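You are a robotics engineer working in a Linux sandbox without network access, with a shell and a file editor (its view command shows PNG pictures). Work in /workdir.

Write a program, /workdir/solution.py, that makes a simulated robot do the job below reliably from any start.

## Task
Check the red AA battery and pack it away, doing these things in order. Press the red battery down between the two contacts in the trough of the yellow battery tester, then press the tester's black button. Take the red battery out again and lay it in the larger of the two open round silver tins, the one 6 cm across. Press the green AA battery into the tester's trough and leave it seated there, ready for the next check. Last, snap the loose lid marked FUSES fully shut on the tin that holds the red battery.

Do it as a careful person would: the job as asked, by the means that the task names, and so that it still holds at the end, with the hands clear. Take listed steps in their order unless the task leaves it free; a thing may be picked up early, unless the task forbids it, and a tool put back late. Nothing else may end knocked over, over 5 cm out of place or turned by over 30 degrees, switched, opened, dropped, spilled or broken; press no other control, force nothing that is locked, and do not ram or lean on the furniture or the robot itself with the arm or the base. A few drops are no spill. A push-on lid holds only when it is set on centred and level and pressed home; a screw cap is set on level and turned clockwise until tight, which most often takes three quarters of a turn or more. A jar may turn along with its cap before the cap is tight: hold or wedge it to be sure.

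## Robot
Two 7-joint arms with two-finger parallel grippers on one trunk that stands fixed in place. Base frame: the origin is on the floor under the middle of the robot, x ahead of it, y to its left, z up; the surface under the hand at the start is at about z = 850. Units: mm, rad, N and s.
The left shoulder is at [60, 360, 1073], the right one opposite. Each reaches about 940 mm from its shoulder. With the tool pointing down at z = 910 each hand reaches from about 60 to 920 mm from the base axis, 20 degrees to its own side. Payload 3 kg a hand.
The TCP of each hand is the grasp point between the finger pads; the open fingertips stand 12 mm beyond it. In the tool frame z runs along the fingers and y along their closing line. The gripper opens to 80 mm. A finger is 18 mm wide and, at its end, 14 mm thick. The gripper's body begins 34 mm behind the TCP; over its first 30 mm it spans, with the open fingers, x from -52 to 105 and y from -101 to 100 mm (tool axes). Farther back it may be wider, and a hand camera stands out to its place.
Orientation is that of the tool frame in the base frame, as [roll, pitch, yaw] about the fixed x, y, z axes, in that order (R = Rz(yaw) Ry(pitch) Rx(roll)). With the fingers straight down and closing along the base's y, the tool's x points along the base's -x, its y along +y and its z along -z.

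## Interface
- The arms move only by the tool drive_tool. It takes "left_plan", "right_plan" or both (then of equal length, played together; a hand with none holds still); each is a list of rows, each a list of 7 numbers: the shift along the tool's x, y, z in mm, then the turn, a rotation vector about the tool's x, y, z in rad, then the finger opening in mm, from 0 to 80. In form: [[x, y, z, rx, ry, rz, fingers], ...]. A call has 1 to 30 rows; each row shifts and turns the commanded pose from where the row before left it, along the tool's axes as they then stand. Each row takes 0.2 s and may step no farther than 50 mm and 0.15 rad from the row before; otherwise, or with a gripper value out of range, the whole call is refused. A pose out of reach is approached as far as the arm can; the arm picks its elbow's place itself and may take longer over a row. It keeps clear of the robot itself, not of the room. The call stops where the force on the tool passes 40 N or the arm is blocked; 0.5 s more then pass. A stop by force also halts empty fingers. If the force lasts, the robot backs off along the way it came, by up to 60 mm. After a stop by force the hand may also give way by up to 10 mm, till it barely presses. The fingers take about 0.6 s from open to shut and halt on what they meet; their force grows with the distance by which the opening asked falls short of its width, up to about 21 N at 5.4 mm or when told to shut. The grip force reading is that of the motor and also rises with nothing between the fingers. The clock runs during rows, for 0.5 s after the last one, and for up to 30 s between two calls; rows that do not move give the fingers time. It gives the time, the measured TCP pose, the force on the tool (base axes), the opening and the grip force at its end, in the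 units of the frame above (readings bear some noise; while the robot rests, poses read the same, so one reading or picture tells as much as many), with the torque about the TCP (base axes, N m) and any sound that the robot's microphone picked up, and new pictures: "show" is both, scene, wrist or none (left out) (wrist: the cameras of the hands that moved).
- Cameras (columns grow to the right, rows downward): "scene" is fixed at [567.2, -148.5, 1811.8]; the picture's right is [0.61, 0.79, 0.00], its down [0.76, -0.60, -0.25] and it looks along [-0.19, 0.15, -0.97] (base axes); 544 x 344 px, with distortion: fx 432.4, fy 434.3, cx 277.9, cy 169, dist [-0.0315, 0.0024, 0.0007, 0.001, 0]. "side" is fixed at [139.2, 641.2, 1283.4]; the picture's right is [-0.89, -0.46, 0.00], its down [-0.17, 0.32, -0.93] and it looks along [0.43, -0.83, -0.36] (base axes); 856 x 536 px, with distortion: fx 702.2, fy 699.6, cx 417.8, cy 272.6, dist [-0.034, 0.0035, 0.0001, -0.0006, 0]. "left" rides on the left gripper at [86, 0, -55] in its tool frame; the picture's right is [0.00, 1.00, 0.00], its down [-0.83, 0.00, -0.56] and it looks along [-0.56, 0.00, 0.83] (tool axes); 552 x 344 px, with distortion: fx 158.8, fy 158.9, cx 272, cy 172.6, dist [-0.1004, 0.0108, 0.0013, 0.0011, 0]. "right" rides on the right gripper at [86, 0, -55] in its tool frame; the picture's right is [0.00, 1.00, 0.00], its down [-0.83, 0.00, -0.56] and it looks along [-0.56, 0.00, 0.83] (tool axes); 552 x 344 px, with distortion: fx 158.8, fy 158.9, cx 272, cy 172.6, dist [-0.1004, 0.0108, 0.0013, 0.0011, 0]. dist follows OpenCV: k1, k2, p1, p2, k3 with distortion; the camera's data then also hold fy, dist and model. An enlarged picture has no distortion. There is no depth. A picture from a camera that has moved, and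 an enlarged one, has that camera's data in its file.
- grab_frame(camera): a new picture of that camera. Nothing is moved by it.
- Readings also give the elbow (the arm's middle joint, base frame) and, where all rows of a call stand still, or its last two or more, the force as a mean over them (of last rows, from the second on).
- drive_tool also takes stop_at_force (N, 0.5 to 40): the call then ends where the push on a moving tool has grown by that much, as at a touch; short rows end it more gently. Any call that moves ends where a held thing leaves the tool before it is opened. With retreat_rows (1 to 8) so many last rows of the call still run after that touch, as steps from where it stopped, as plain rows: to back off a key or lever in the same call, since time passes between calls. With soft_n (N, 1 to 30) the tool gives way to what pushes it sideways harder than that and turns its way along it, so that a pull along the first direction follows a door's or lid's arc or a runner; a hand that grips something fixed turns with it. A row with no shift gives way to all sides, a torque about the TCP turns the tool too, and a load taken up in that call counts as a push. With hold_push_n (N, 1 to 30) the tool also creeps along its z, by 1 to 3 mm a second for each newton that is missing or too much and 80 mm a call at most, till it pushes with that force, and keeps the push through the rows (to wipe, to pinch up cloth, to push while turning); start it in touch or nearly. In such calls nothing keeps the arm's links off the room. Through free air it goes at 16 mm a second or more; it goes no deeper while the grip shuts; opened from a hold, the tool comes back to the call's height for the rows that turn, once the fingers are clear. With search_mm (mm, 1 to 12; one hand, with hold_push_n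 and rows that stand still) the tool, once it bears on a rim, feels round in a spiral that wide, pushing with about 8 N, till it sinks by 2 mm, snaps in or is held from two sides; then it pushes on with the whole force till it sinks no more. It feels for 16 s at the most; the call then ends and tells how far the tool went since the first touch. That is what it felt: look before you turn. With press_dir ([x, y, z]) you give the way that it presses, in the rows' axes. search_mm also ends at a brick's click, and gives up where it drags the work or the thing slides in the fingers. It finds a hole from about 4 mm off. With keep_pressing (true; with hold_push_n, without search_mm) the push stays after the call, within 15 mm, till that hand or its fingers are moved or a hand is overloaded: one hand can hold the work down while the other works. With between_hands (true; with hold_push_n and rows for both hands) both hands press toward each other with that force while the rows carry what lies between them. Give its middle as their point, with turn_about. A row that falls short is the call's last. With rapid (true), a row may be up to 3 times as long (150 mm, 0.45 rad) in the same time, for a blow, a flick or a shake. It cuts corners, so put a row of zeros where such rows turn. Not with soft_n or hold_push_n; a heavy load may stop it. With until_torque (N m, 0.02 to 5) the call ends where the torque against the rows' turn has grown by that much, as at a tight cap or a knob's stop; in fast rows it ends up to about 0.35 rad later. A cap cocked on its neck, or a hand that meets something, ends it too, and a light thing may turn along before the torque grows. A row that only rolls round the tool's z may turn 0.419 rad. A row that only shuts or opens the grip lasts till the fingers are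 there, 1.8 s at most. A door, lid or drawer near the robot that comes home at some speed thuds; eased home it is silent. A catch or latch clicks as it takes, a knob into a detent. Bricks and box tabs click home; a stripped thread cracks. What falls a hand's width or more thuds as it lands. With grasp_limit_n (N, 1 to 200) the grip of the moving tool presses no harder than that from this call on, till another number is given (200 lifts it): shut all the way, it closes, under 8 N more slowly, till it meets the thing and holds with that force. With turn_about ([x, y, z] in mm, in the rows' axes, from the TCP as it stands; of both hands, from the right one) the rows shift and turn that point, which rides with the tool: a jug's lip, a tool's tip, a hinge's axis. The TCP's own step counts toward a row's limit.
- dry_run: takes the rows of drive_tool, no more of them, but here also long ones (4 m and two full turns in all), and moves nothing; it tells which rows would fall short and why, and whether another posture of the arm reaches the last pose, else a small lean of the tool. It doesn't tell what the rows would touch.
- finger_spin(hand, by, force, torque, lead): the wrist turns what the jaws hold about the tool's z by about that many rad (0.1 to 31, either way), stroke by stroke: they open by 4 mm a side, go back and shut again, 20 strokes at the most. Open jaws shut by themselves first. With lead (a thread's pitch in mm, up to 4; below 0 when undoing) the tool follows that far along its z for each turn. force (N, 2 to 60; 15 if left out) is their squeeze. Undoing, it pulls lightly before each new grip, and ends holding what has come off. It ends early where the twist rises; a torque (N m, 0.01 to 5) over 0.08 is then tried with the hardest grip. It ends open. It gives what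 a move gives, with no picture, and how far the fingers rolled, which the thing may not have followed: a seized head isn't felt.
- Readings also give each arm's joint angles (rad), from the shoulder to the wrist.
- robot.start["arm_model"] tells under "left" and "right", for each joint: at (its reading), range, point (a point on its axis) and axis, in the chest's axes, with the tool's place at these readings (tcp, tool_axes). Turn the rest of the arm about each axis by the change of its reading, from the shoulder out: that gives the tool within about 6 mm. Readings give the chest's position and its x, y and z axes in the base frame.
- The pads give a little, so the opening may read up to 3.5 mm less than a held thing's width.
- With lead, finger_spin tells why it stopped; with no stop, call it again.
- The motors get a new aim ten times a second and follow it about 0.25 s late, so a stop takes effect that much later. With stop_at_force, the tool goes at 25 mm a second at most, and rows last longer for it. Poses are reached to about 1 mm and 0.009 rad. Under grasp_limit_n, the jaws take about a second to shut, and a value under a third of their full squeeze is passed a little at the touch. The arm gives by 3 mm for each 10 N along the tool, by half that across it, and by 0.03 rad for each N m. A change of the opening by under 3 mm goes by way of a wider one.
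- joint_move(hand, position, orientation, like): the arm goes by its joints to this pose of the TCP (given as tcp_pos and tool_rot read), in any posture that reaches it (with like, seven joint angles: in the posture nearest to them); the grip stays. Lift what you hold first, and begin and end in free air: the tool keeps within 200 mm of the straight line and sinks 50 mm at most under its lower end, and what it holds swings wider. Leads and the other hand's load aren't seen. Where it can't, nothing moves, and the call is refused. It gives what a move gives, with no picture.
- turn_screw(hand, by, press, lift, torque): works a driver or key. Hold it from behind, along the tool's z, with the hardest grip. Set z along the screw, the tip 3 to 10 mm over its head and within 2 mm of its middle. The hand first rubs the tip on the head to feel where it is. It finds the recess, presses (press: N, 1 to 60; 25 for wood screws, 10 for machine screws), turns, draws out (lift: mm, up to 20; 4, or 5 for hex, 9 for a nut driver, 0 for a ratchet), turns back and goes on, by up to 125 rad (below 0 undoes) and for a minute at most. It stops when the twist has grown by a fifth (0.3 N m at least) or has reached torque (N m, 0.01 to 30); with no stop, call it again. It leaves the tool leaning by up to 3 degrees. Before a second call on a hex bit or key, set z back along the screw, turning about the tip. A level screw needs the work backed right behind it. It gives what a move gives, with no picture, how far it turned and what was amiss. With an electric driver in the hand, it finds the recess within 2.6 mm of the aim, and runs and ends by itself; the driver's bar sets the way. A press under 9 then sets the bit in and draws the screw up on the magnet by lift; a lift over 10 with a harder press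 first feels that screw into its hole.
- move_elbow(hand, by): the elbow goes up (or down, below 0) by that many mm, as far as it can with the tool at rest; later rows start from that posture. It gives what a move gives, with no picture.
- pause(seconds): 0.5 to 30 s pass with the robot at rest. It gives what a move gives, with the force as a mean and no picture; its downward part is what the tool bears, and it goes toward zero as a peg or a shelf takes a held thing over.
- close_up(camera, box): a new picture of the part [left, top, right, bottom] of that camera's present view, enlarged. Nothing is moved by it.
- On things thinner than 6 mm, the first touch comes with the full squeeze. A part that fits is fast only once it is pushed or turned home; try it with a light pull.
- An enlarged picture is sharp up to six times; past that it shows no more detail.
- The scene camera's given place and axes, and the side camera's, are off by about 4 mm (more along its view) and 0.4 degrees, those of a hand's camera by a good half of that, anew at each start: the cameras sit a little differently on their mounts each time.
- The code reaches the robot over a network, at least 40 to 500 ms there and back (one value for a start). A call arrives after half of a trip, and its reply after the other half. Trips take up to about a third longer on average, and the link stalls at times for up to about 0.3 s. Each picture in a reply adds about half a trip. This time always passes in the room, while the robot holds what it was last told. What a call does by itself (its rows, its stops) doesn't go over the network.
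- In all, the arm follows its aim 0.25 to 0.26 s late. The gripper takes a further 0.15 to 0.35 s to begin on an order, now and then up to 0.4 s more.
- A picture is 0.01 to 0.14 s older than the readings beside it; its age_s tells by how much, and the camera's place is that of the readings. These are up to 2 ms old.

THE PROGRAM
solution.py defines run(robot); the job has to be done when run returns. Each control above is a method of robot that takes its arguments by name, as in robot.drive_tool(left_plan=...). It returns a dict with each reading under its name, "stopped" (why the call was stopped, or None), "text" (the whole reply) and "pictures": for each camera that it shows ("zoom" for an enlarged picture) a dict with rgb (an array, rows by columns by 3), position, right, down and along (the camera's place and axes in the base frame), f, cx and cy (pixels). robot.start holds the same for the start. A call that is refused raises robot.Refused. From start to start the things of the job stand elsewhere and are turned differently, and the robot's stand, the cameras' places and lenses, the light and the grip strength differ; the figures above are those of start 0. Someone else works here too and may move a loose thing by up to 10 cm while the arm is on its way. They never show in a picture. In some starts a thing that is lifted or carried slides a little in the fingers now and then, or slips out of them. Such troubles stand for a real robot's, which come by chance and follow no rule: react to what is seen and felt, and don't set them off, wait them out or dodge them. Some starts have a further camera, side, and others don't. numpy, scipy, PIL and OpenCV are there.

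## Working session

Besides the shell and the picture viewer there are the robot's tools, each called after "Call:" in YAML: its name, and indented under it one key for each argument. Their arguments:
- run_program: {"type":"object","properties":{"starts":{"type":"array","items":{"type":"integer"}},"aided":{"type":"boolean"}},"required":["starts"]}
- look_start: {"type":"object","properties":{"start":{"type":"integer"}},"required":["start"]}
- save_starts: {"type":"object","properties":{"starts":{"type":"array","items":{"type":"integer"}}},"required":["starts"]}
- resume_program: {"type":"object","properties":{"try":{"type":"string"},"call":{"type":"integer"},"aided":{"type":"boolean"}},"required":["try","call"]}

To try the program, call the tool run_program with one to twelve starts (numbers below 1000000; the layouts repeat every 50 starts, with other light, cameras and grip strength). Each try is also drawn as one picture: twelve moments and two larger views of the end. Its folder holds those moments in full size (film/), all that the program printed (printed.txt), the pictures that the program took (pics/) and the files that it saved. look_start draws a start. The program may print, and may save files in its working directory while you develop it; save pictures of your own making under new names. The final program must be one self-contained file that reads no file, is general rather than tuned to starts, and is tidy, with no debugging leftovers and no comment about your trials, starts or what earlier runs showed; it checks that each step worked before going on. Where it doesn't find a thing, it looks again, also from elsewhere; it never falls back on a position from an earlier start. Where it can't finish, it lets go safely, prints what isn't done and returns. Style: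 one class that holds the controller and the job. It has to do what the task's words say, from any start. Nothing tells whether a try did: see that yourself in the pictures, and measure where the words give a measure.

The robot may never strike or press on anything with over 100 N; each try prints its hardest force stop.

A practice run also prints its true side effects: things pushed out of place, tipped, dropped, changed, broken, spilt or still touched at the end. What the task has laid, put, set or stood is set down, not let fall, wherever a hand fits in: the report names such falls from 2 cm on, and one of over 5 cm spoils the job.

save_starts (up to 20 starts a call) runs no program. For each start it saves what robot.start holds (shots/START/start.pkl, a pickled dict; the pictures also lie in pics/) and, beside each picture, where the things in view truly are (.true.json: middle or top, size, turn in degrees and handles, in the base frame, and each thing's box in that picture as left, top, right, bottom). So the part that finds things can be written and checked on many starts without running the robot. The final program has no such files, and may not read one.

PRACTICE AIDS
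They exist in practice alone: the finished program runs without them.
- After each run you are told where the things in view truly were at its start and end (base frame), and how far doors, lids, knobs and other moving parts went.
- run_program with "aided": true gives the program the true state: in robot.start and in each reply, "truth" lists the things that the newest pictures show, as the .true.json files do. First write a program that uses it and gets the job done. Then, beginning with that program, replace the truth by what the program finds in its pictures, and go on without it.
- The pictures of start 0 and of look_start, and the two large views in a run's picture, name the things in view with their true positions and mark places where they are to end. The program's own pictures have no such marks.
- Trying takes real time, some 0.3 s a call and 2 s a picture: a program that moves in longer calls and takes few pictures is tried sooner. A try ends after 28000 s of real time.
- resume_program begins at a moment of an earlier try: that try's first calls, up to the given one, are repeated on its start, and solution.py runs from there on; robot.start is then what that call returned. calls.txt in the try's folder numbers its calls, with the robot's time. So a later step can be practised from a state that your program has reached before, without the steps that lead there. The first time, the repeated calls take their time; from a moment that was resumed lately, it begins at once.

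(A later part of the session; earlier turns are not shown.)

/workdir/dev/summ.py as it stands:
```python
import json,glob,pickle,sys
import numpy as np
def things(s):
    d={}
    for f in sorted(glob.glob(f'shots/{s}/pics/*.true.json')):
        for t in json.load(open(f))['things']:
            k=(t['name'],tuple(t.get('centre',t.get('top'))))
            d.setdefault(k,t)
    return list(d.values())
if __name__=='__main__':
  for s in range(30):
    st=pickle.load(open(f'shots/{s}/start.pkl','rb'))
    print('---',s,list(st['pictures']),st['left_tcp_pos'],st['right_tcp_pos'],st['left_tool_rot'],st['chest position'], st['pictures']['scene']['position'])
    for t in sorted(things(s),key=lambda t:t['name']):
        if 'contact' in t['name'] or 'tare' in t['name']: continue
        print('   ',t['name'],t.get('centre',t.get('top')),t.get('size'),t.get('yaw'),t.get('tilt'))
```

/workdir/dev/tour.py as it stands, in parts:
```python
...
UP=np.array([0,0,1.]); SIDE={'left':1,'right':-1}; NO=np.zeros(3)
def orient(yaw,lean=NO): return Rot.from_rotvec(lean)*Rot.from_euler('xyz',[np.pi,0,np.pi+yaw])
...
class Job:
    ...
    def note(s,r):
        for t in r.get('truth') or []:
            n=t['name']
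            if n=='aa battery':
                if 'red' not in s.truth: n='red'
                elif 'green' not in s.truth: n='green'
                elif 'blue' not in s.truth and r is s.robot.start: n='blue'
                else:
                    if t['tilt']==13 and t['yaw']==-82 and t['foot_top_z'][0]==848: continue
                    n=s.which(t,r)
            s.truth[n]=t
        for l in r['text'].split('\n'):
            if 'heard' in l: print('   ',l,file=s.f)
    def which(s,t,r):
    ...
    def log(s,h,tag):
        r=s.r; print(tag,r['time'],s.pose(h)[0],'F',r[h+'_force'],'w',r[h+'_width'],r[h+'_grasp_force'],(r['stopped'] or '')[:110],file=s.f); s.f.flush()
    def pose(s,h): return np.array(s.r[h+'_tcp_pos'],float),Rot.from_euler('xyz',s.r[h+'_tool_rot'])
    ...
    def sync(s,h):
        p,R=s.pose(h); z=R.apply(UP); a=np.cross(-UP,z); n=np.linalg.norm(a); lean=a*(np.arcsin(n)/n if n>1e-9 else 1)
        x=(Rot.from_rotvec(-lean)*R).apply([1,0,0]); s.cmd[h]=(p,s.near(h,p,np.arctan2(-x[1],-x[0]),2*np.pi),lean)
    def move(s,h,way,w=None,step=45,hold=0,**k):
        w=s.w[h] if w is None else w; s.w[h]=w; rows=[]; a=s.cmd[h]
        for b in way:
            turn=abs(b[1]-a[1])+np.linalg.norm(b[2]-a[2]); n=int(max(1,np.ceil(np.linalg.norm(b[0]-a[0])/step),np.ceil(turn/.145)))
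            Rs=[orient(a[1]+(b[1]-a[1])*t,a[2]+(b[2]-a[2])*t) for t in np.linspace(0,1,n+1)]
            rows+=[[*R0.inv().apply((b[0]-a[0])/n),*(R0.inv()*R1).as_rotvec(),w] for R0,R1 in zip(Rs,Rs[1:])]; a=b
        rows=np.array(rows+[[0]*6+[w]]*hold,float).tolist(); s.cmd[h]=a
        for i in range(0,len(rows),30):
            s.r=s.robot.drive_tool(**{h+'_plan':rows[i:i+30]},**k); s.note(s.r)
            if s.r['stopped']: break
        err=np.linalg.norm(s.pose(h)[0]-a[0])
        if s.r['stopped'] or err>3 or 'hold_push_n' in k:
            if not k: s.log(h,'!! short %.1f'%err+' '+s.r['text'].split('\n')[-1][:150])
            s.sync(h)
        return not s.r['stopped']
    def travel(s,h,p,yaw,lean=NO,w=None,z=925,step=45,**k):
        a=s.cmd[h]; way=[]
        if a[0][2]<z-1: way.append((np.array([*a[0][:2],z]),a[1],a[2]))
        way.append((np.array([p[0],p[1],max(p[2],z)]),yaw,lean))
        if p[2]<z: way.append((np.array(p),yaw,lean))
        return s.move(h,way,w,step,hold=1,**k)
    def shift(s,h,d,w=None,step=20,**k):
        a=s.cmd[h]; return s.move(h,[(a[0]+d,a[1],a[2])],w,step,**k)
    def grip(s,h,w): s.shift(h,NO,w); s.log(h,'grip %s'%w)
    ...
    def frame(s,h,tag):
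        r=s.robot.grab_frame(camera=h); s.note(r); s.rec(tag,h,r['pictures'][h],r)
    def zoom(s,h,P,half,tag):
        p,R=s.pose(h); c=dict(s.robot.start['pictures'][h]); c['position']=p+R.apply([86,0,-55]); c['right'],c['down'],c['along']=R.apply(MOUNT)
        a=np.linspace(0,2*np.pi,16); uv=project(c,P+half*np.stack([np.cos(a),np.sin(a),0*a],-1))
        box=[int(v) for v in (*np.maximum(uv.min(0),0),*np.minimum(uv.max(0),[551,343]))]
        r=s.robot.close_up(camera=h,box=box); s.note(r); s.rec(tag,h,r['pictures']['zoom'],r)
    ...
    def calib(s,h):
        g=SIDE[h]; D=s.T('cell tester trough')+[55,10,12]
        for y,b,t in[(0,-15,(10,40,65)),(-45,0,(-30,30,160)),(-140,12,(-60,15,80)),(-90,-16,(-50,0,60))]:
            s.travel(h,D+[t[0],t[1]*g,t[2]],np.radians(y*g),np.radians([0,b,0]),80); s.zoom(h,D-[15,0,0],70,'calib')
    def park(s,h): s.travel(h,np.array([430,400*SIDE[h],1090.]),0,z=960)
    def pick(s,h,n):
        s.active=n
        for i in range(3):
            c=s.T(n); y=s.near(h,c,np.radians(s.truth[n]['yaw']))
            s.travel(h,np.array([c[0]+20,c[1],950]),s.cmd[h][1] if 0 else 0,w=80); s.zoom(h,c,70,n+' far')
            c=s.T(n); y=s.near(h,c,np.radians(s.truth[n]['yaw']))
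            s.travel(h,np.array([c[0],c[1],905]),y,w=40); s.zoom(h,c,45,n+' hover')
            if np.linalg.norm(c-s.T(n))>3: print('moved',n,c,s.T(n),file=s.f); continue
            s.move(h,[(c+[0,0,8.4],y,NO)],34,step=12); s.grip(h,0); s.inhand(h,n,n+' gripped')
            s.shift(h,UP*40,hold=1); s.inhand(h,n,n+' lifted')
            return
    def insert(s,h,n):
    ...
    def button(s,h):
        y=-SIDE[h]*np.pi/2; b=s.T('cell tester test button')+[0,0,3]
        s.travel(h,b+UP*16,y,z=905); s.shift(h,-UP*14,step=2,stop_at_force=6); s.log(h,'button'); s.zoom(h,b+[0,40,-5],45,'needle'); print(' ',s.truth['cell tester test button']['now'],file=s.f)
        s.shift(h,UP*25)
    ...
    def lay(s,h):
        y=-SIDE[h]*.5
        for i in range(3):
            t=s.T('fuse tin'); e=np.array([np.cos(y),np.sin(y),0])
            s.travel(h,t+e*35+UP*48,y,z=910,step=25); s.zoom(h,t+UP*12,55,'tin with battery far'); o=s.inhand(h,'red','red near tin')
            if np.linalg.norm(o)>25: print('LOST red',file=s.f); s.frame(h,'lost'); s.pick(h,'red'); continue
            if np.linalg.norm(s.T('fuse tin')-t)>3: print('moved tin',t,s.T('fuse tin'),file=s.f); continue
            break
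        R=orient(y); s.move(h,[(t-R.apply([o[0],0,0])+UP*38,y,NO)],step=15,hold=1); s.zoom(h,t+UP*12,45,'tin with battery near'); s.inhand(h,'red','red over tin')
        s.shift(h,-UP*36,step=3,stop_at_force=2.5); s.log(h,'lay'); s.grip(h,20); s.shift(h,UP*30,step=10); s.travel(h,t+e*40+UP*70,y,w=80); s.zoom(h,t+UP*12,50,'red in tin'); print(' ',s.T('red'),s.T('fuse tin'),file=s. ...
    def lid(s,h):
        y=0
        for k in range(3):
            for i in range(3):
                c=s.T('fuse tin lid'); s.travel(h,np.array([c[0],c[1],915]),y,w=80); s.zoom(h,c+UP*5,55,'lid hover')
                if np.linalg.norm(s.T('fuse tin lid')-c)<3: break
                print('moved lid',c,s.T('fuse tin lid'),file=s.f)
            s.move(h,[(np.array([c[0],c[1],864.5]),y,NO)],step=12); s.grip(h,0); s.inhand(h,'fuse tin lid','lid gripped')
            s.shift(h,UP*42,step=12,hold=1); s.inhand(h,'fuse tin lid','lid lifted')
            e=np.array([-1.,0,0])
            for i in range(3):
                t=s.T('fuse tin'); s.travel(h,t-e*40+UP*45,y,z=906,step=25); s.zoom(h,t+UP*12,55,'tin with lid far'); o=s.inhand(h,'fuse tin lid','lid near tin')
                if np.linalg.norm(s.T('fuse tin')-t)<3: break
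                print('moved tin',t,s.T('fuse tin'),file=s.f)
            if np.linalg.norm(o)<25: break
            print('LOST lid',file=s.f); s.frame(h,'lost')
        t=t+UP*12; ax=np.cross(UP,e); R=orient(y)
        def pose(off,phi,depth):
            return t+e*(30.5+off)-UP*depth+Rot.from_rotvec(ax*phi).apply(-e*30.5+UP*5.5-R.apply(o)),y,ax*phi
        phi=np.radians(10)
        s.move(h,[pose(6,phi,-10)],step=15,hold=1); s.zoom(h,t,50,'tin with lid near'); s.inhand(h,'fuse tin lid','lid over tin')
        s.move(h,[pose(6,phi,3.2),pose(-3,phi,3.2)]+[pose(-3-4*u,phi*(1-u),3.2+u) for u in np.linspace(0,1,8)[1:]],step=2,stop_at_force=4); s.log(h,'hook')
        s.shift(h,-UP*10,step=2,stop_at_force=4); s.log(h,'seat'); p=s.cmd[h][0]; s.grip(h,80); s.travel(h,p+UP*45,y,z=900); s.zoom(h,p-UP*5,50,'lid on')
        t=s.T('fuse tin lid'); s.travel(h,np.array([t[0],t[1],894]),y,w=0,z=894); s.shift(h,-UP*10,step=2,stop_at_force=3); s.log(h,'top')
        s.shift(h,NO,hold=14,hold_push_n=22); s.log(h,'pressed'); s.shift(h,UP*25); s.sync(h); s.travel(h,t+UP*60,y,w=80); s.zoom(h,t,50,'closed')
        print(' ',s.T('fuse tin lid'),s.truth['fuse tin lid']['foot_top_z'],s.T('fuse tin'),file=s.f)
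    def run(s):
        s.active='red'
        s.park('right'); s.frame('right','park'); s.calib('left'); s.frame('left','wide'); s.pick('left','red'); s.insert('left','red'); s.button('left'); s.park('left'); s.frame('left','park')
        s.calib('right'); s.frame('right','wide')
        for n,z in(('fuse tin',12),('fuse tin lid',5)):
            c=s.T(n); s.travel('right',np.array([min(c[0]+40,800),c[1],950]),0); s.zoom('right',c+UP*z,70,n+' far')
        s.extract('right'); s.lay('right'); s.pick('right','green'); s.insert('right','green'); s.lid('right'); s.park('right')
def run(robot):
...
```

View /workdir/dev/m1.png

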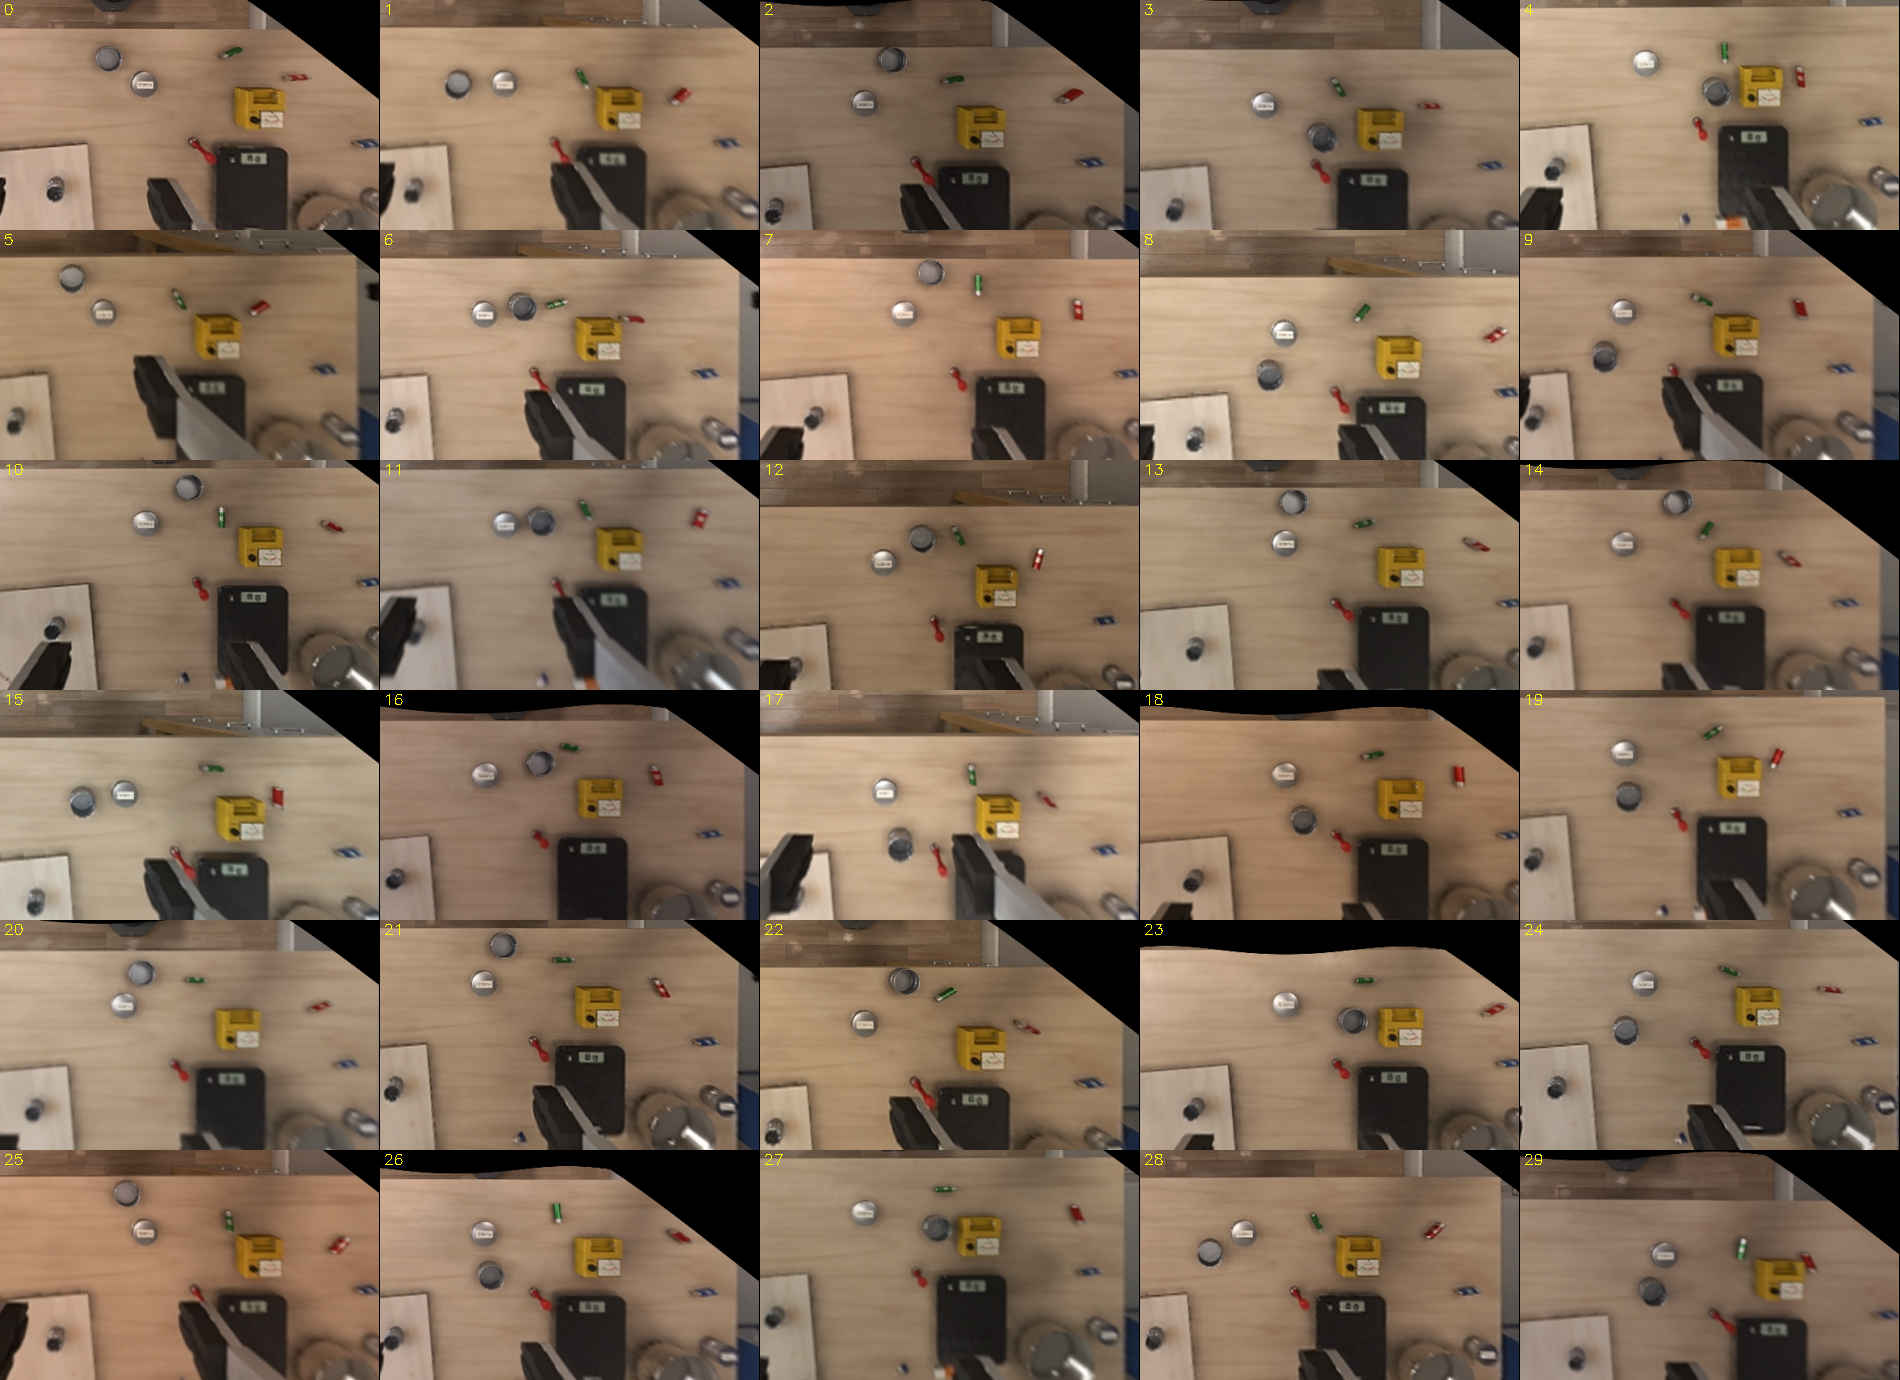

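```bash
cd /workdir && python3 - <<'E'
import re
t=open('dev/tour.py').read()
a=t.index("    def move(s,h,way"); b=t.index("    def travel(")
t=t[:a]+'''    def move(s,h,way,w=None,step=45,hold=0,**k):
        w=s.w[h] if w is None else w; s.w[h]=w; rows=[]; a=a0=s.cmd[h]
        for b in way:
            turn=abs(b[1]-a[1])+np.linalg.norm(b[2]-a[2]); n=int(max(1,np.ceil(np.linalg.norm(b[0]-a[0])/step),np.ceil(turn/.145)))
            Rs=[orient(a[1]+(b[1]-a[1])*t,a[2]+(b[2]-a[2])*t) for t in np.linspace(0,1,n+1)]
            rows+=[[*R0.inv().apply((b[0]-a[0])/n),*(R0.inv()*R1).as_rotvec(),w] for R0,R1 in zip(Rs,Rs[1:])]; a=b
        rows=np.array(rows+[[0]*6+[w]]*hold,float).tolist(); s.cmd[h]=a
        for i in range(0,len(rows),30):
            s.r=s.robot.drive_tool(**{h+'_plan':rows[i:i+30]},**k); s.note(s.r)
            if s.r['stopped']: break
        p,R=s.pose(h); err=np.linalg.norm(p-a[0]); rot=(R*orient(a[1],a[2]).inv()).magnitude()
        if s.r['stopped'] and 'as was asked' not in s.r['stopped']: s.log(h,'!! stop '+s.r['stopped'])
        if (err>2.5 or rot>.012) and not k: s.log(h,'!! short %.1f %.3f'%(err,rot)+' '+str([l for l in s.r['text'].split('\\n') if ':' not in l[:24]])[:150])
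        if rot>.015: s.sync(h)
        elif s.r['stopped'] or 'hold_push_n' in k or err>5: s.cmd[h]=(p,a[1],a[2])
        else: s.cmd[h]=(a[0]+.25*(p-a[0]),a[1],a[2])
        return not s.r['stopped']
'''+t[b:]
t=t.replace("s.shift(h,-UP*14,step=2,stop_at_force=6); s.log(h,'button');","s.shift(h,-UP*14,step=2,stop_at_force=6); s.log(h,'button'); s.shift(h,NO,hold=6,hold_push_n=8); s.log(h,'button home');")
t=t.replace("s.shift(h,UP*25); s.sync(h);","s.shift(h,UP*25);")
t=t.replace("c+[0,0,8.4],y,NO)],34,step=12)","c+[0,0,8.],y,NO)],26,step=12)").replace("y,w=40); s.zoom(h,c,45","y,w=26); s.zoom(h,c,45")
t=t.replace("s.park('right'); s.frame('right','park');","s.survey('left'); s.park('right'); s.frame('right','park');")
t=t.replace("s.calib('right'); s.frame('right','wide')","s.travel('right',np.array([540,-150,1060.]),0); s.survey('right'); s.calib('right')")
t=t.replace("    def park(s,h)","""    def survey(s,h):
        s.frame(h,'survey')
        for n in (('cell tester','red','pick-up magnet') if h=='left' else ('green','fuse tin','fuse tin lid','silver disc tin')):
            if n in s.truth:
                try: s.zoom(h,s.T(n),75 if n=='cell tester' else 55,'survey '+n)
                except s.robot.Refused as e: print(e,file=s.f)
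    def park(s,h)""")
t=t.replace("""        for n,z in(('fuse tin',12),('fuse tin lid',5)):
            c=s.T(n); s.travel('right',np.array([min(c[0]+40,800),c[1],950]),0); s.zoom('right',c+UP*z,70,n+' far')
""","")
t=t.replace("s.log(h,'lay'); s.grip(h,20)","s.log(h,'lay'); s.zoom(h,t+UP*12,45,'tin at release'); s.grip(h,20)")
t=t.replace("        for l in r['text'].split('\\n'):","        if r.get('stopped') and 'as was asked' not in r['stopped']: print('   STOP',r['stopped'],file=s.f)\n        for l in r['text'].split('\\n'):")
open('dev/tour.py','w').write(t)
E
cp dev/tour.py solution.py; python3 - <<'E'
import sys; sys.path.insert(0,'/workdir/dev')
import os; os.chdir('/workdir')
from summ import things
import numpy as np
for s in range(30):
    T=things(s); te=[t for t in T if t['name']=='cell tester'][0]['centre']
    tin=[t for t in T if t['name']=='fuse tin'][0]['centre']; lid=[t for t in T if t['name']=='fuse tin lid'][0]['centre']
    box=lambda p: np.linalg.norm(np.maximum(np.abs(np.array(p[:2])-te[:2])-[46,45],0))
    out=[]
    for b in T:
        if b['name']=='aa battery' and b['tilt']!=13:
            a=np.radians(b['yaw']); n=np.array([-np.sin(a),np.cos(a)]); e=np.array([np.cos(a),np.sin(a)]); c=np.array(b['centre'][:2])
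            P=[c+n*26*i+e*9*j for i in(-1,1) for j in(-1,1)]
            out.append((round(min(box(p) for p in P)),round(min(np.linalg.norm(p-tin[:2])-31 for p in P))))
    print(s,out,'tin-tester',round(box(tin)-31),'tin-lid',round(np.linalg.norm(np.subtract(tin,lid)[:2])-62),'tin-magnet',round(np.linalg.norm(np.array(te[:2])+[96,-150]-tin[:2])-44),'tin-edge',tin[0]-31-(te[0]-200))
E
```

```text
0 [(50, 433), (62, 258)] tin-tester 304 tin-lid 51 tin-magnet 266 tin-edge 49.0
1 [(90, 499), (31, 253)] tin-tester 319 tin-lid 53 tin-magnet 245 tin-edge 112.0
2 [(165, 396), (43, 109)] tin-tester 177 tin-lid 66 tin-magnet 225 tin-edge 4.0
3 [(76, 237), (66, 73)] tin-tester 66 tin-lid 95 tin-magnet 31 tin-edge 190.0
4 [(31, 157), (29, 52)] tin-tester 33 tin-lid 122 tin-magnet 49 tin-edge 182.0
5 [(55, 422), (51, 219)] tin-tester 299 tin-lid 60 tin-magnet 276 tin-edge 23.0
6 [(34, 238), (40, 47)] tin-tester 116 tin-lid 33 tin-magnet 134 tin-edge 91.0
7 [(85, 323), (77, 67)] tin-tester 175 tin-lid 62 tin-magnet 220 tin-edge 9.0
8 [(182, 525), (45, 230)] tin-tester 242 tin-lid 44 tin-magnet 132 tin-edge 214.0
9 [(103, 457), (41, 226)] tin-tester 252 tin-lid 55 tin-magnet 139 tin-edge 222.0
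10 [(122, 331), (25, 57)] tin-tester 132 tin-lid 77 tin-magnet 198 tin-edge 24.0
11 [(140, 346), (50, 61)] tin-tester 119 tin-lid 25 tin-magnet 125 tin-edge 102.0
12 [(40, 242), (86, 34)] tin-tester 127 tin-lid 52 tin-magnet 173 tin-edge 51.0
13 [(127, 420), (42, 136)] tin-tester 213 tin-lid 43 tin-magnet 233 tin-edge 12.0
14 [(69, 275), (24, 47)] tin-tester 124 tin-lid 107 tin-magnet 213 tin-edge 8.0
15 [(31, 431), (48, 284)] tin-tester 310 tin-lid 45 tin-magnet 228 tin-edge 129.0
16 [(74, 236), (55, 37)] tin-tester 79 tin-lid 75 tin-magnet 138 tin-edge 83.0
17 [(63, 330), (49, 193)] tin-tester 168 tin-lid 69 tin-magnet 51 tin-edge 240.0
18 [(83, 346), (36, 182)] tin-tester 161 tin-lid 53 tin-magnet 53 tin-edge 222.0
19 [(25, 322), (36, 222)] tin-tester 195 tin-lid 40 tin-magnet 86 tin-edge 217.0
20 [(153, 409), (65, 103)] tin-tester 184 tin-lid 31 tin-magnet 206 tin-edge 31.0
21 [(93, 358), (49, 114)] tin-tester 186 tin-lid 46 tin-magnet 218 tin-edge 17.0
22 [(55, 286), (62, 55)] tin-tester 152 tin-lid 81 tin-magnet 217 tin-edge 7.0
23 [(176, 311), (49, 47)] tin-tester 42 tin-lid 104 tin-magnet 72 tin-edge 153.0
24 [(135, 483), (24, 245)] tin-tester 253 tin-lid 62 tin-magnet 139 tin-edge 229.0
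25 [(140, 495), (33, 209)] tin-tester 271 tin-lid 48 tin-magnet 262 tin-edge 15.0
26 [(149, 436), (60, 172)] tin-tester 190 tin-lid 39 tin-magnet 82 tin-edge 215.0
27 [(178, 297), (49, 40)] tin-tester 28 tin-lid 117 tin-magnet 80 tin-edge 150.0
28 [(130, 510), (46, 219)] tin-tester 289 tin-lid 34 tin-magnet 195 tin-edge 160.0
29 [(10, 343), (21, 193)] tin-tester 237 tin-lid 32 tin-magnet 130 tin-edge 203.0
```

Call:
run_program:
  starts: [3,4,6,15,22,27]
  aided: true

```text
start 3: the program ran to its end; ended at 158 s after 126 calls; force stops 0; side effects: none; picture: runs/015_start3/film.png
truly, at the start (base frame, mm): aa battery middle [640.0, 200.0, 857.0], turned -90.0 degrees; cell tester trough top [661.0, 70.0, 862.0], turned -90.0 degrees; cell tester test button middle [715.0, 39.0, 876.0], slid to -0.0 (shut 0.0, open 5.0); fuse tin middle [715.0, -72.0, 862.0], turned -125.0 degrees; aa battery middle [593.0, -28.0, 857.0], turned 30.0 degrees; fuse tin lid middle [640.0, -210.0, 856.0], turned -90.0 degrees; cell tester plunger contact middle [661.0, 38.0, 869.0], slid to 0.0 (shut 0.0, open 7.0); cell tester middle [694.0, 70.0, 862.0], turned -90.0 degrees; pick-up magnet middle [790.0, -80.0, 872.0], turned -90.0 degrees; silver disc tin middle [887.0, -428.0, 871.0], turned -90.0 degrees
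truly, at the end (base frame, mm): aa battery middle [725.0, -73.0, 861.0], turned -154.0 degrees; cell tester trough top [662.0, 70.0, 862.0], turned -90.0 degrees; cell tester test button middle [716.0, 40.0, 876.0], slid to -0.0 (shut 0.0, open 5.0); fuse tin middle [723.0, -70.0, 862.0], turned -128.0 degrees; aa battery middle [661.0, 71.0, 869.0], turned 90.0 degrees; aa battery middle [787.0, 350.0, 857.0], turned -82.0 degrees
truly, parts that move: cell tester test button slides from 0 (shut) to 5 (open) mm: -0 at the start, -0 to 5 on the way, -0 at the end; cell tester plunger contact slides from 0 (shut) to 7 (open) mm: 0 at the start, 0 to 5.2 on the way, 0 at the end; cell tester spring contact slides from 0 (shut) to 1 (open) mm: -0 at the start, -0 to 0.2 on the way, -0 at the end; kitchen scale tare button slides from 0 (shut) to 2 (open) mm: -0 at the start, -0 to -0 on the way, -0 at the end; blue binder clip jaw turns from 0 (shut) to 38 (open) degrees: -0 at the start, -0 to -0 on the way, -0 at the end; blue binder clip lever turns from 0 (shut) to 160 (open) degrees: -0 at the start, -0 to -0 on the way, -0 at the end

start 4: the program ran to its end; ended at 155 s after 126 calls; force stops 0; side effects: none; picture: runs/015_start4/film.png
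truly, at the start (base frame, mm): aa battery middle [573.0, 173.0, 857.0], turned 6.0 degrees; cell tester trough top [561.0, 70.0, 862.0], turned -90.0 degrees; cell tester test button middle [615.0, 39.0, 876.0], slid to -0.0 (shut 0.0, open 5.0); fuse tin middle [607.0, -39.0, 862.0], turned -39.0 degrees; aa battery middle [514.0, -14.0, 857.0], turned -178.0 degrees; fuse tin lid middle [540.0, -210.0, 856.0], turned -90.0 degrees; cell tester middle [594.0, 70.0, 862.0], turned -90.0 degrees; cell tester plunger contact middle [561.0, 38.0, 869.0], slid to 0.0 (shut 0.0, open 7.0); aa battery middle [687.0, 350.0, 857.0], turned -82.0 degrees; pick-up magnet middle [690.0, -80.0, 872.0], turned -90.0 degrees; kitchen scale tare button middle [714.0, -5.0, 869.0], slid to -0.0 (shut 0.0, open 2.0); screw tin lid middle [830.0, 375.0, 867.0], turned -90.0 degrees; kitchen scale middle [800.0, 50.0, 859.0], turned -90.0 degrees; screw tin middle [830.0, 375.0, 861.0], turned -90.0 degrees
truly, at the end (base frame, mm): aa battery middle [616.0, -38.0, 861.0], turned -151.0 degrees; cell tester trough top [562.0, 70.0, 862.0], turned -90.0 degrees; cell tester test button middle [616.0, 39.0, 876.0], slid to -0.0 (shut 0.0, open 5.0); fuse tin middle [615.0, -38.0, 862.0], turned -38.0 degrees; aa battery middle [564.0, 70.0, 869.0], turned -90.0 degrees; aa battery middle [687.0, 350.0, 857.0], turned -82.0 degrees; silver disc tin middle [787.0, -428.0, 871.0], turned -90.0 degrees; cell tester middle [595.0, 70.0, 862.0], turned -90.0 degrees; cell tester plunger contact middle [562.0, 38.0, 869.0], slid to 0.0 (shut 0.0, open 7.0); glass bowl middle [749.0, -634.0, 890.0], turned -90.0 degrees
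truly, parts that move: cell tester test button slides from 0 (shut) to 5 (open) mm: -0 at the start, -0 to 5 on the way, -0 at the end; cell tester plunger contact slides from 0 (shut) to 7 (open) mm: 0 at the start, 0 to 5.2 on the way, 0 at the end; kitchen scale tare button slides from 0 (shut) to 2 (open) mm: -0 at the start, -0 to -0 on the way, -0 at the end; cell tester spring contact slides from 0 (shut) to 1 (open) mm: -0 at the start, -0 to 0.2 on the way, -0 at the end

start 6: the program ran to its end; ended at 139 s after 125 calls; force stops 0; side effects: none; picture: runs/015_start6/film.png
truly, at the start (base frame, mm): aa battery middle [600.0, 109.0, 857.0], turned 87.0 degrees; cell tester trough top [611.0, 20.0, 862.0], turned -90.0 degrees; cell tester test button middle [665.0, -11.0, 876.0], slid to -0.0 (shut 0.0, open 5.0); fuse tin middle [566.0, -168.0, 862.0], turned 90.0 degrees; aa battery middle [562.0, -79.0, 857.0], turned -74.0 degrees; cell tester spring contact middle [611.0, 50.0, 869.0], slid to -0.0 (shut 0.0, open 1.0); cell tester middle [644.0, 20.0, 862.0], turned -90.0 degrees; fuse tin lid middle [590.0, -260.0, 856.0], turned -90.0 degrees; aa battery middle [737.0, 300.0, 857.0], turned -82.0 degrees; kitchen scale tare button middle [764.0, -55.0, 869.0], slid to -0.0 (shut 0.0, open 2.0); kitchen scale middle [850.0, 0.0, 859.0], turned -90.0 degrees; screw tin lid middle [880.0, 325.0, 867.0], turned -90.0 degrees; pick-up magnet middle [740.0, -130.0, 872.0], turned -90.0 degrees; screw tin middle [880.0, 325.0, 861.0], turned -90.0 degrees; steel parts dish middle [925.0, 185.0, 871.0], turned -90.0 degrees
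truly, at the end (base frame, mm): aa battery middle [573.0, -166.0, 861.0], turned 21.0 degrees; cell tester trough top [613.0, 20.0, 862.0], turned -90.0 degrees; cell tester test button middle [667.0, -11.0, 876.0], slid to -0.0 (shut 0.0, open 5.0); fuse tin middle [573.0, -166.0, 862.0], turned 90.0 degrees; aa battery middle [615.0, 20.0, 869.0], turned -90.0 degrees; fuse tin lid middle [573.0, -166.0, 870.0], turned -90.0 degrees; aa battery middle [737.0, 300.0, 857.0], turned -82.0 degrees
truly, parts that move: cell tester test button slides from 0 (shut) to 5 (open) mm: -0 at the start, -0 to 5 on the way, -0 at the end; cell tester spring contact slides from 0 (shut) to 1 (open) mm: -0 at the start, -0 to 0.2 on the way, -0 at the end; kitchen scale tare button slides from 0 (shut) to 2 (open) mm: -0 at the start, -0 to -0 on the way, -0 at the end; cell tester plunger contact slides from 0 (shut) to 7 (open) mm: 0 at the start, 0 to 5.2 on the way, 0 at the end

start 15: the program ran to its end; ended at 141 s after 125 calls; force stops 0; side effects: none; picture: runs/015_start15/film.png
truly, at the start (base frame, mm): aa battery middle [649.0, 172.0, 857.0], turned -179.0 degrees; cell tester trough top [661.0, 70.0, 862.0], turned -90.0 degrees; cell tester test button middle [715.0, 39.0, 876.0], slid to -0.0 (shut 0.0, open 5.0); fuse tin middle [654.0, -316.0, 862.0], turned -65.0 degrees; aa battery middle [575.0, 5.0, 857.0], turned 87.0 degrees; cell tester plunger contact middle [661.0, 38.0, 869.0], slid to 0.0 (shut 0.0, open 7.0); cell tester middle [694.0, 70.0, 862.0], turned -90.0 degrees; fuse tin lid middle [640.0, -210.0, 856.0], turned -90.0 degrees; kitchen scale tare button middle [814.0, -5.0, 869.0], slid to -0.0 (shut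 0.0, open 2.0); aa battery middle [787.0, 350.0, 857.0], turned -82.0 degrees; pick-up magnet middle [790.0, -80.0, 872.0], turned -90.0 degrees; kitchen scale middle [900.0, 50.0, 859.0], turned -90.0 degrees
truly, at the end (base frame, mm): aa battery middle [665.0, -319.0, 861.0], turned 30.0 degrees; cell tester trough top [663.0, 69.0, 862.0], turned -90.0 degrees; cell tester test button middle [716.0, 37.0, 876.0], slid to -0.0 (shut 0.0, open 5.0); fuse tin middle [663.0, -316.0, 862.0], turned -65.0 degrees; aa battery middle [662.0, 69.0, 869.0], turned 90.0 degrees; fuse tin lid middle [663.0, -316.0, 870.0], turned -90.0 degrees; aa battery middle [787.0, 350.0, 857.0], turned -82.0 degrees
truly, parts that move: cell tester test button slides from 0 (shut) to 5 (open) mm: -0 at the start, -0 to 5 on the way, -0 at the end; cell tester plunger contact slides from 0 (shut) to 7 (open) mm: 0 at the start, 0 to 5.2 on the way, 0 at the end; kitchen scale tare button slides from 0 (shut) to 2 (open) mm: -0 at the start, -0 to -0 on the way, -0 at the end; cell tester spring contact slides from 0 (shut) to 1 (open) mm: -0 at the start, -0 to 0.2 on the way, -0 at the end; blue binder clip jaw turns from 0 (shut) to 38 (open) degrees: -0 at the start, -0 to -0 on the way, -0 at the end

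start 22: the program ran to its end; ended at 165 s after 126 calls; force stops 0; side effects: none; picture: runs/015_start22/film.png
truly, at the start (base frame, mm): aa battery middle [647.0, 140.0, 857.0], turned 63.0 degrees; cell tester trough top [661.0, 20.0, 862.0], turned -90.0 degrees; cell tester test button middle [715.0, -11.0, 876.0], slid to -0.0 (shut 0.0, open 5.0); fuse tin middle [532.0, -167.0, 862.0], turned 167.0 degrees; aa battery middle [568.0, -62.0, 857.0], turned 120.0 degrees; fuse tin lid middle [640.0, -260.0, 856.0], turned -90.0 degrees; cell tester spring contact middle [661.0, 50.0, 869.0], slid to -0.0 (shut 0.0, open 1.0); cell tester middle [694.0, 20.0, 862.0], turned -90.0 degrees; aa battery middle [787.0, 300.0, 857.0], turned -82.0 degrees; pick-up magnet middle [790.0, -130.0, 872.0], turned -90.0 degrees; silver disc tin middle [887.0, -478.0, 871.0], turned -90.0 degrees; kitchen scale tare button middle [814.0, -55.0, 869.0], slid to -0.0 (shut 0.0, open 2.0)
truly, at the end (base frame, mm): aa battery middle [541.0, -166.0, 861.0], turned 28.0 degrees; cell tester trough top [663.0, 20.0, 862.0], turned -90.0 degrees; cell tester test button middle [717.0, -11.0, 876.0], slid to -0.0 (shut 0.0, open 5.0); fuse tin middle [542.0, -167.0, 862.0], turned 166.0 degrees; aa battery middle [665.0, 21.0, 869.0], turned 90.0 degrees; fuse tin lid middle [542.0, -167.0, 870.0], turned -90.0 degrees; aa battery middle [787.0, 300.0, 857.0], turned -82.0 degrees
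truly, parts that move: cell tester test button slides from 0 (shut) to 5 (open) mm: -0 at the start, -0 to 5 on the way, -0 at the end; cell tester spring contact slides from 0 (shut) to 1 (open) mm: -0 at the start, -0 to 0.2 on the way, -0 at the end; kitchen scale tare button slides from 0 (shut) to 2 (open) mm: -0 at the start, -0 to -0 on the way, -0 at the end; cell tester plunger contact slides from 0 (shut) to 7 (open) mm: 0 at the start, 0 to 5.2 on the way, 0 at the end

start 27: the program ran to its end; ended at 169 s after 143 calls; force stops 0; side effects: none; picture: runs/015_start27/film.png
truly, at the start (base frame, mm): aa battery middle [544.0, 270.0, 857.0], turned -156.0 degrees; cell tester trough top [561.0, 20.0, 862.0], turned -90.0 degrees; cell tester test button middle [615.0, -11.0, 876.0], slid to -0.0 (shut 0.0, open 5.0); fuse tin middle [575.0, -84.0, 862.0], turned 39.0 degrees; aa battery middle [480.0, -60.0, 857.0], turned -90.0 degrees; cell tester spring contact middle [561.0, 50.0, 869.0], slid to -0.0 (shut 0.0, open 1.0); cell tester middle [594.0, 20.0, 862.0], turned -90.0 degrees; fuse tin lid middle [540.0, -260.0, 856.0], turned -90.0 degrees; aa battery middle [687.0, 300.0, 857.0], turned -82.0 degrees; pick-up magnet middle [690.0, -130.0, 872.0], turned -90.0 degrees; kitchen scale tare button middle [714.0, -55.0, 869.0], slid to -0.0 (shut 0.0, open 2.0); screw tin lid middle [830.0, 325.0, 867.0], turned -90.0 degrees; kitchen scale middle [800.0, 0.0, 859.0], turned -90.0 degrees; screw tin middle [830.0, 325.0, 861.0], turned -90.0 degrees; steel parts dish middle [875.0, 185.0, 871.0], turned -90.0 degrees; silver disc tin middle [787.0, -478.0, 871.0], turned -90.0 degrees
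truly, at the end (base frame, mm): aa battery middle [584.0, -83.0, 861.0], turned 27.0 degrees; cell tester trough top [562.0, 19.0, 862.0], turned -90.0 degrees; cell tester test button middle [616.0, -12.0, 876.0], slid to -0.0 (shut 0.0, open 5.0); fuse tin middle [584.0, -84.0, 862.0], turned 37.0 degrees; aa battery middle [560.0, 19.0, 869.0], turned -90.0 degrees; aa battery middle [687.0, 300.0, 857.0], turned -82.0 degrees; fuse tin lid middle [584.0, -84.0, 871.0], turned -90.0 degrees; silver disc tin middle [787.0, -478.0, 871.0], turned -90.0 degrees; paint brush middle [530.0, 700.0, 788.0], turned -86.0 degrees; pick-up magnet middle [690.0, -130.0, 872.0], turned -90.0 degrees; cell tester spring contact middle [562.0, 49.0, 869.0], slid to -0.0 (shut 0.0, open 1.0)
truly, parts that move: cell tester test button slides from 0 (shut) to 5 (open) mm: -0 at the start, -0 to 5 on the way, -0 at the end; cell tester spring contact slides from 0 (shut) to 1 (open) mm: -0 at the start, -0 to 0.2 on the way, -0 at the end; kitchen scale tare button slides from 0 (shut) to 2 (open) mm: -0 at the start, -0 to -0 on the way, -0 at the end; cell tester plunger contact slides from 0 (shut) to 7 (open) mm: 0 at the start, 0 to 5.2 on the way, 0 at the end; blue binder clip jaw turns from 0 (shut) to 38 (open) degrees: -0 at the start, -0 to -0 on the way, -0 at the end; blue binder clip lever turns from 0 (shut) to 160 (open) degrees: -0 at the start, -0 to -0 on the way, -0 at the end
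```

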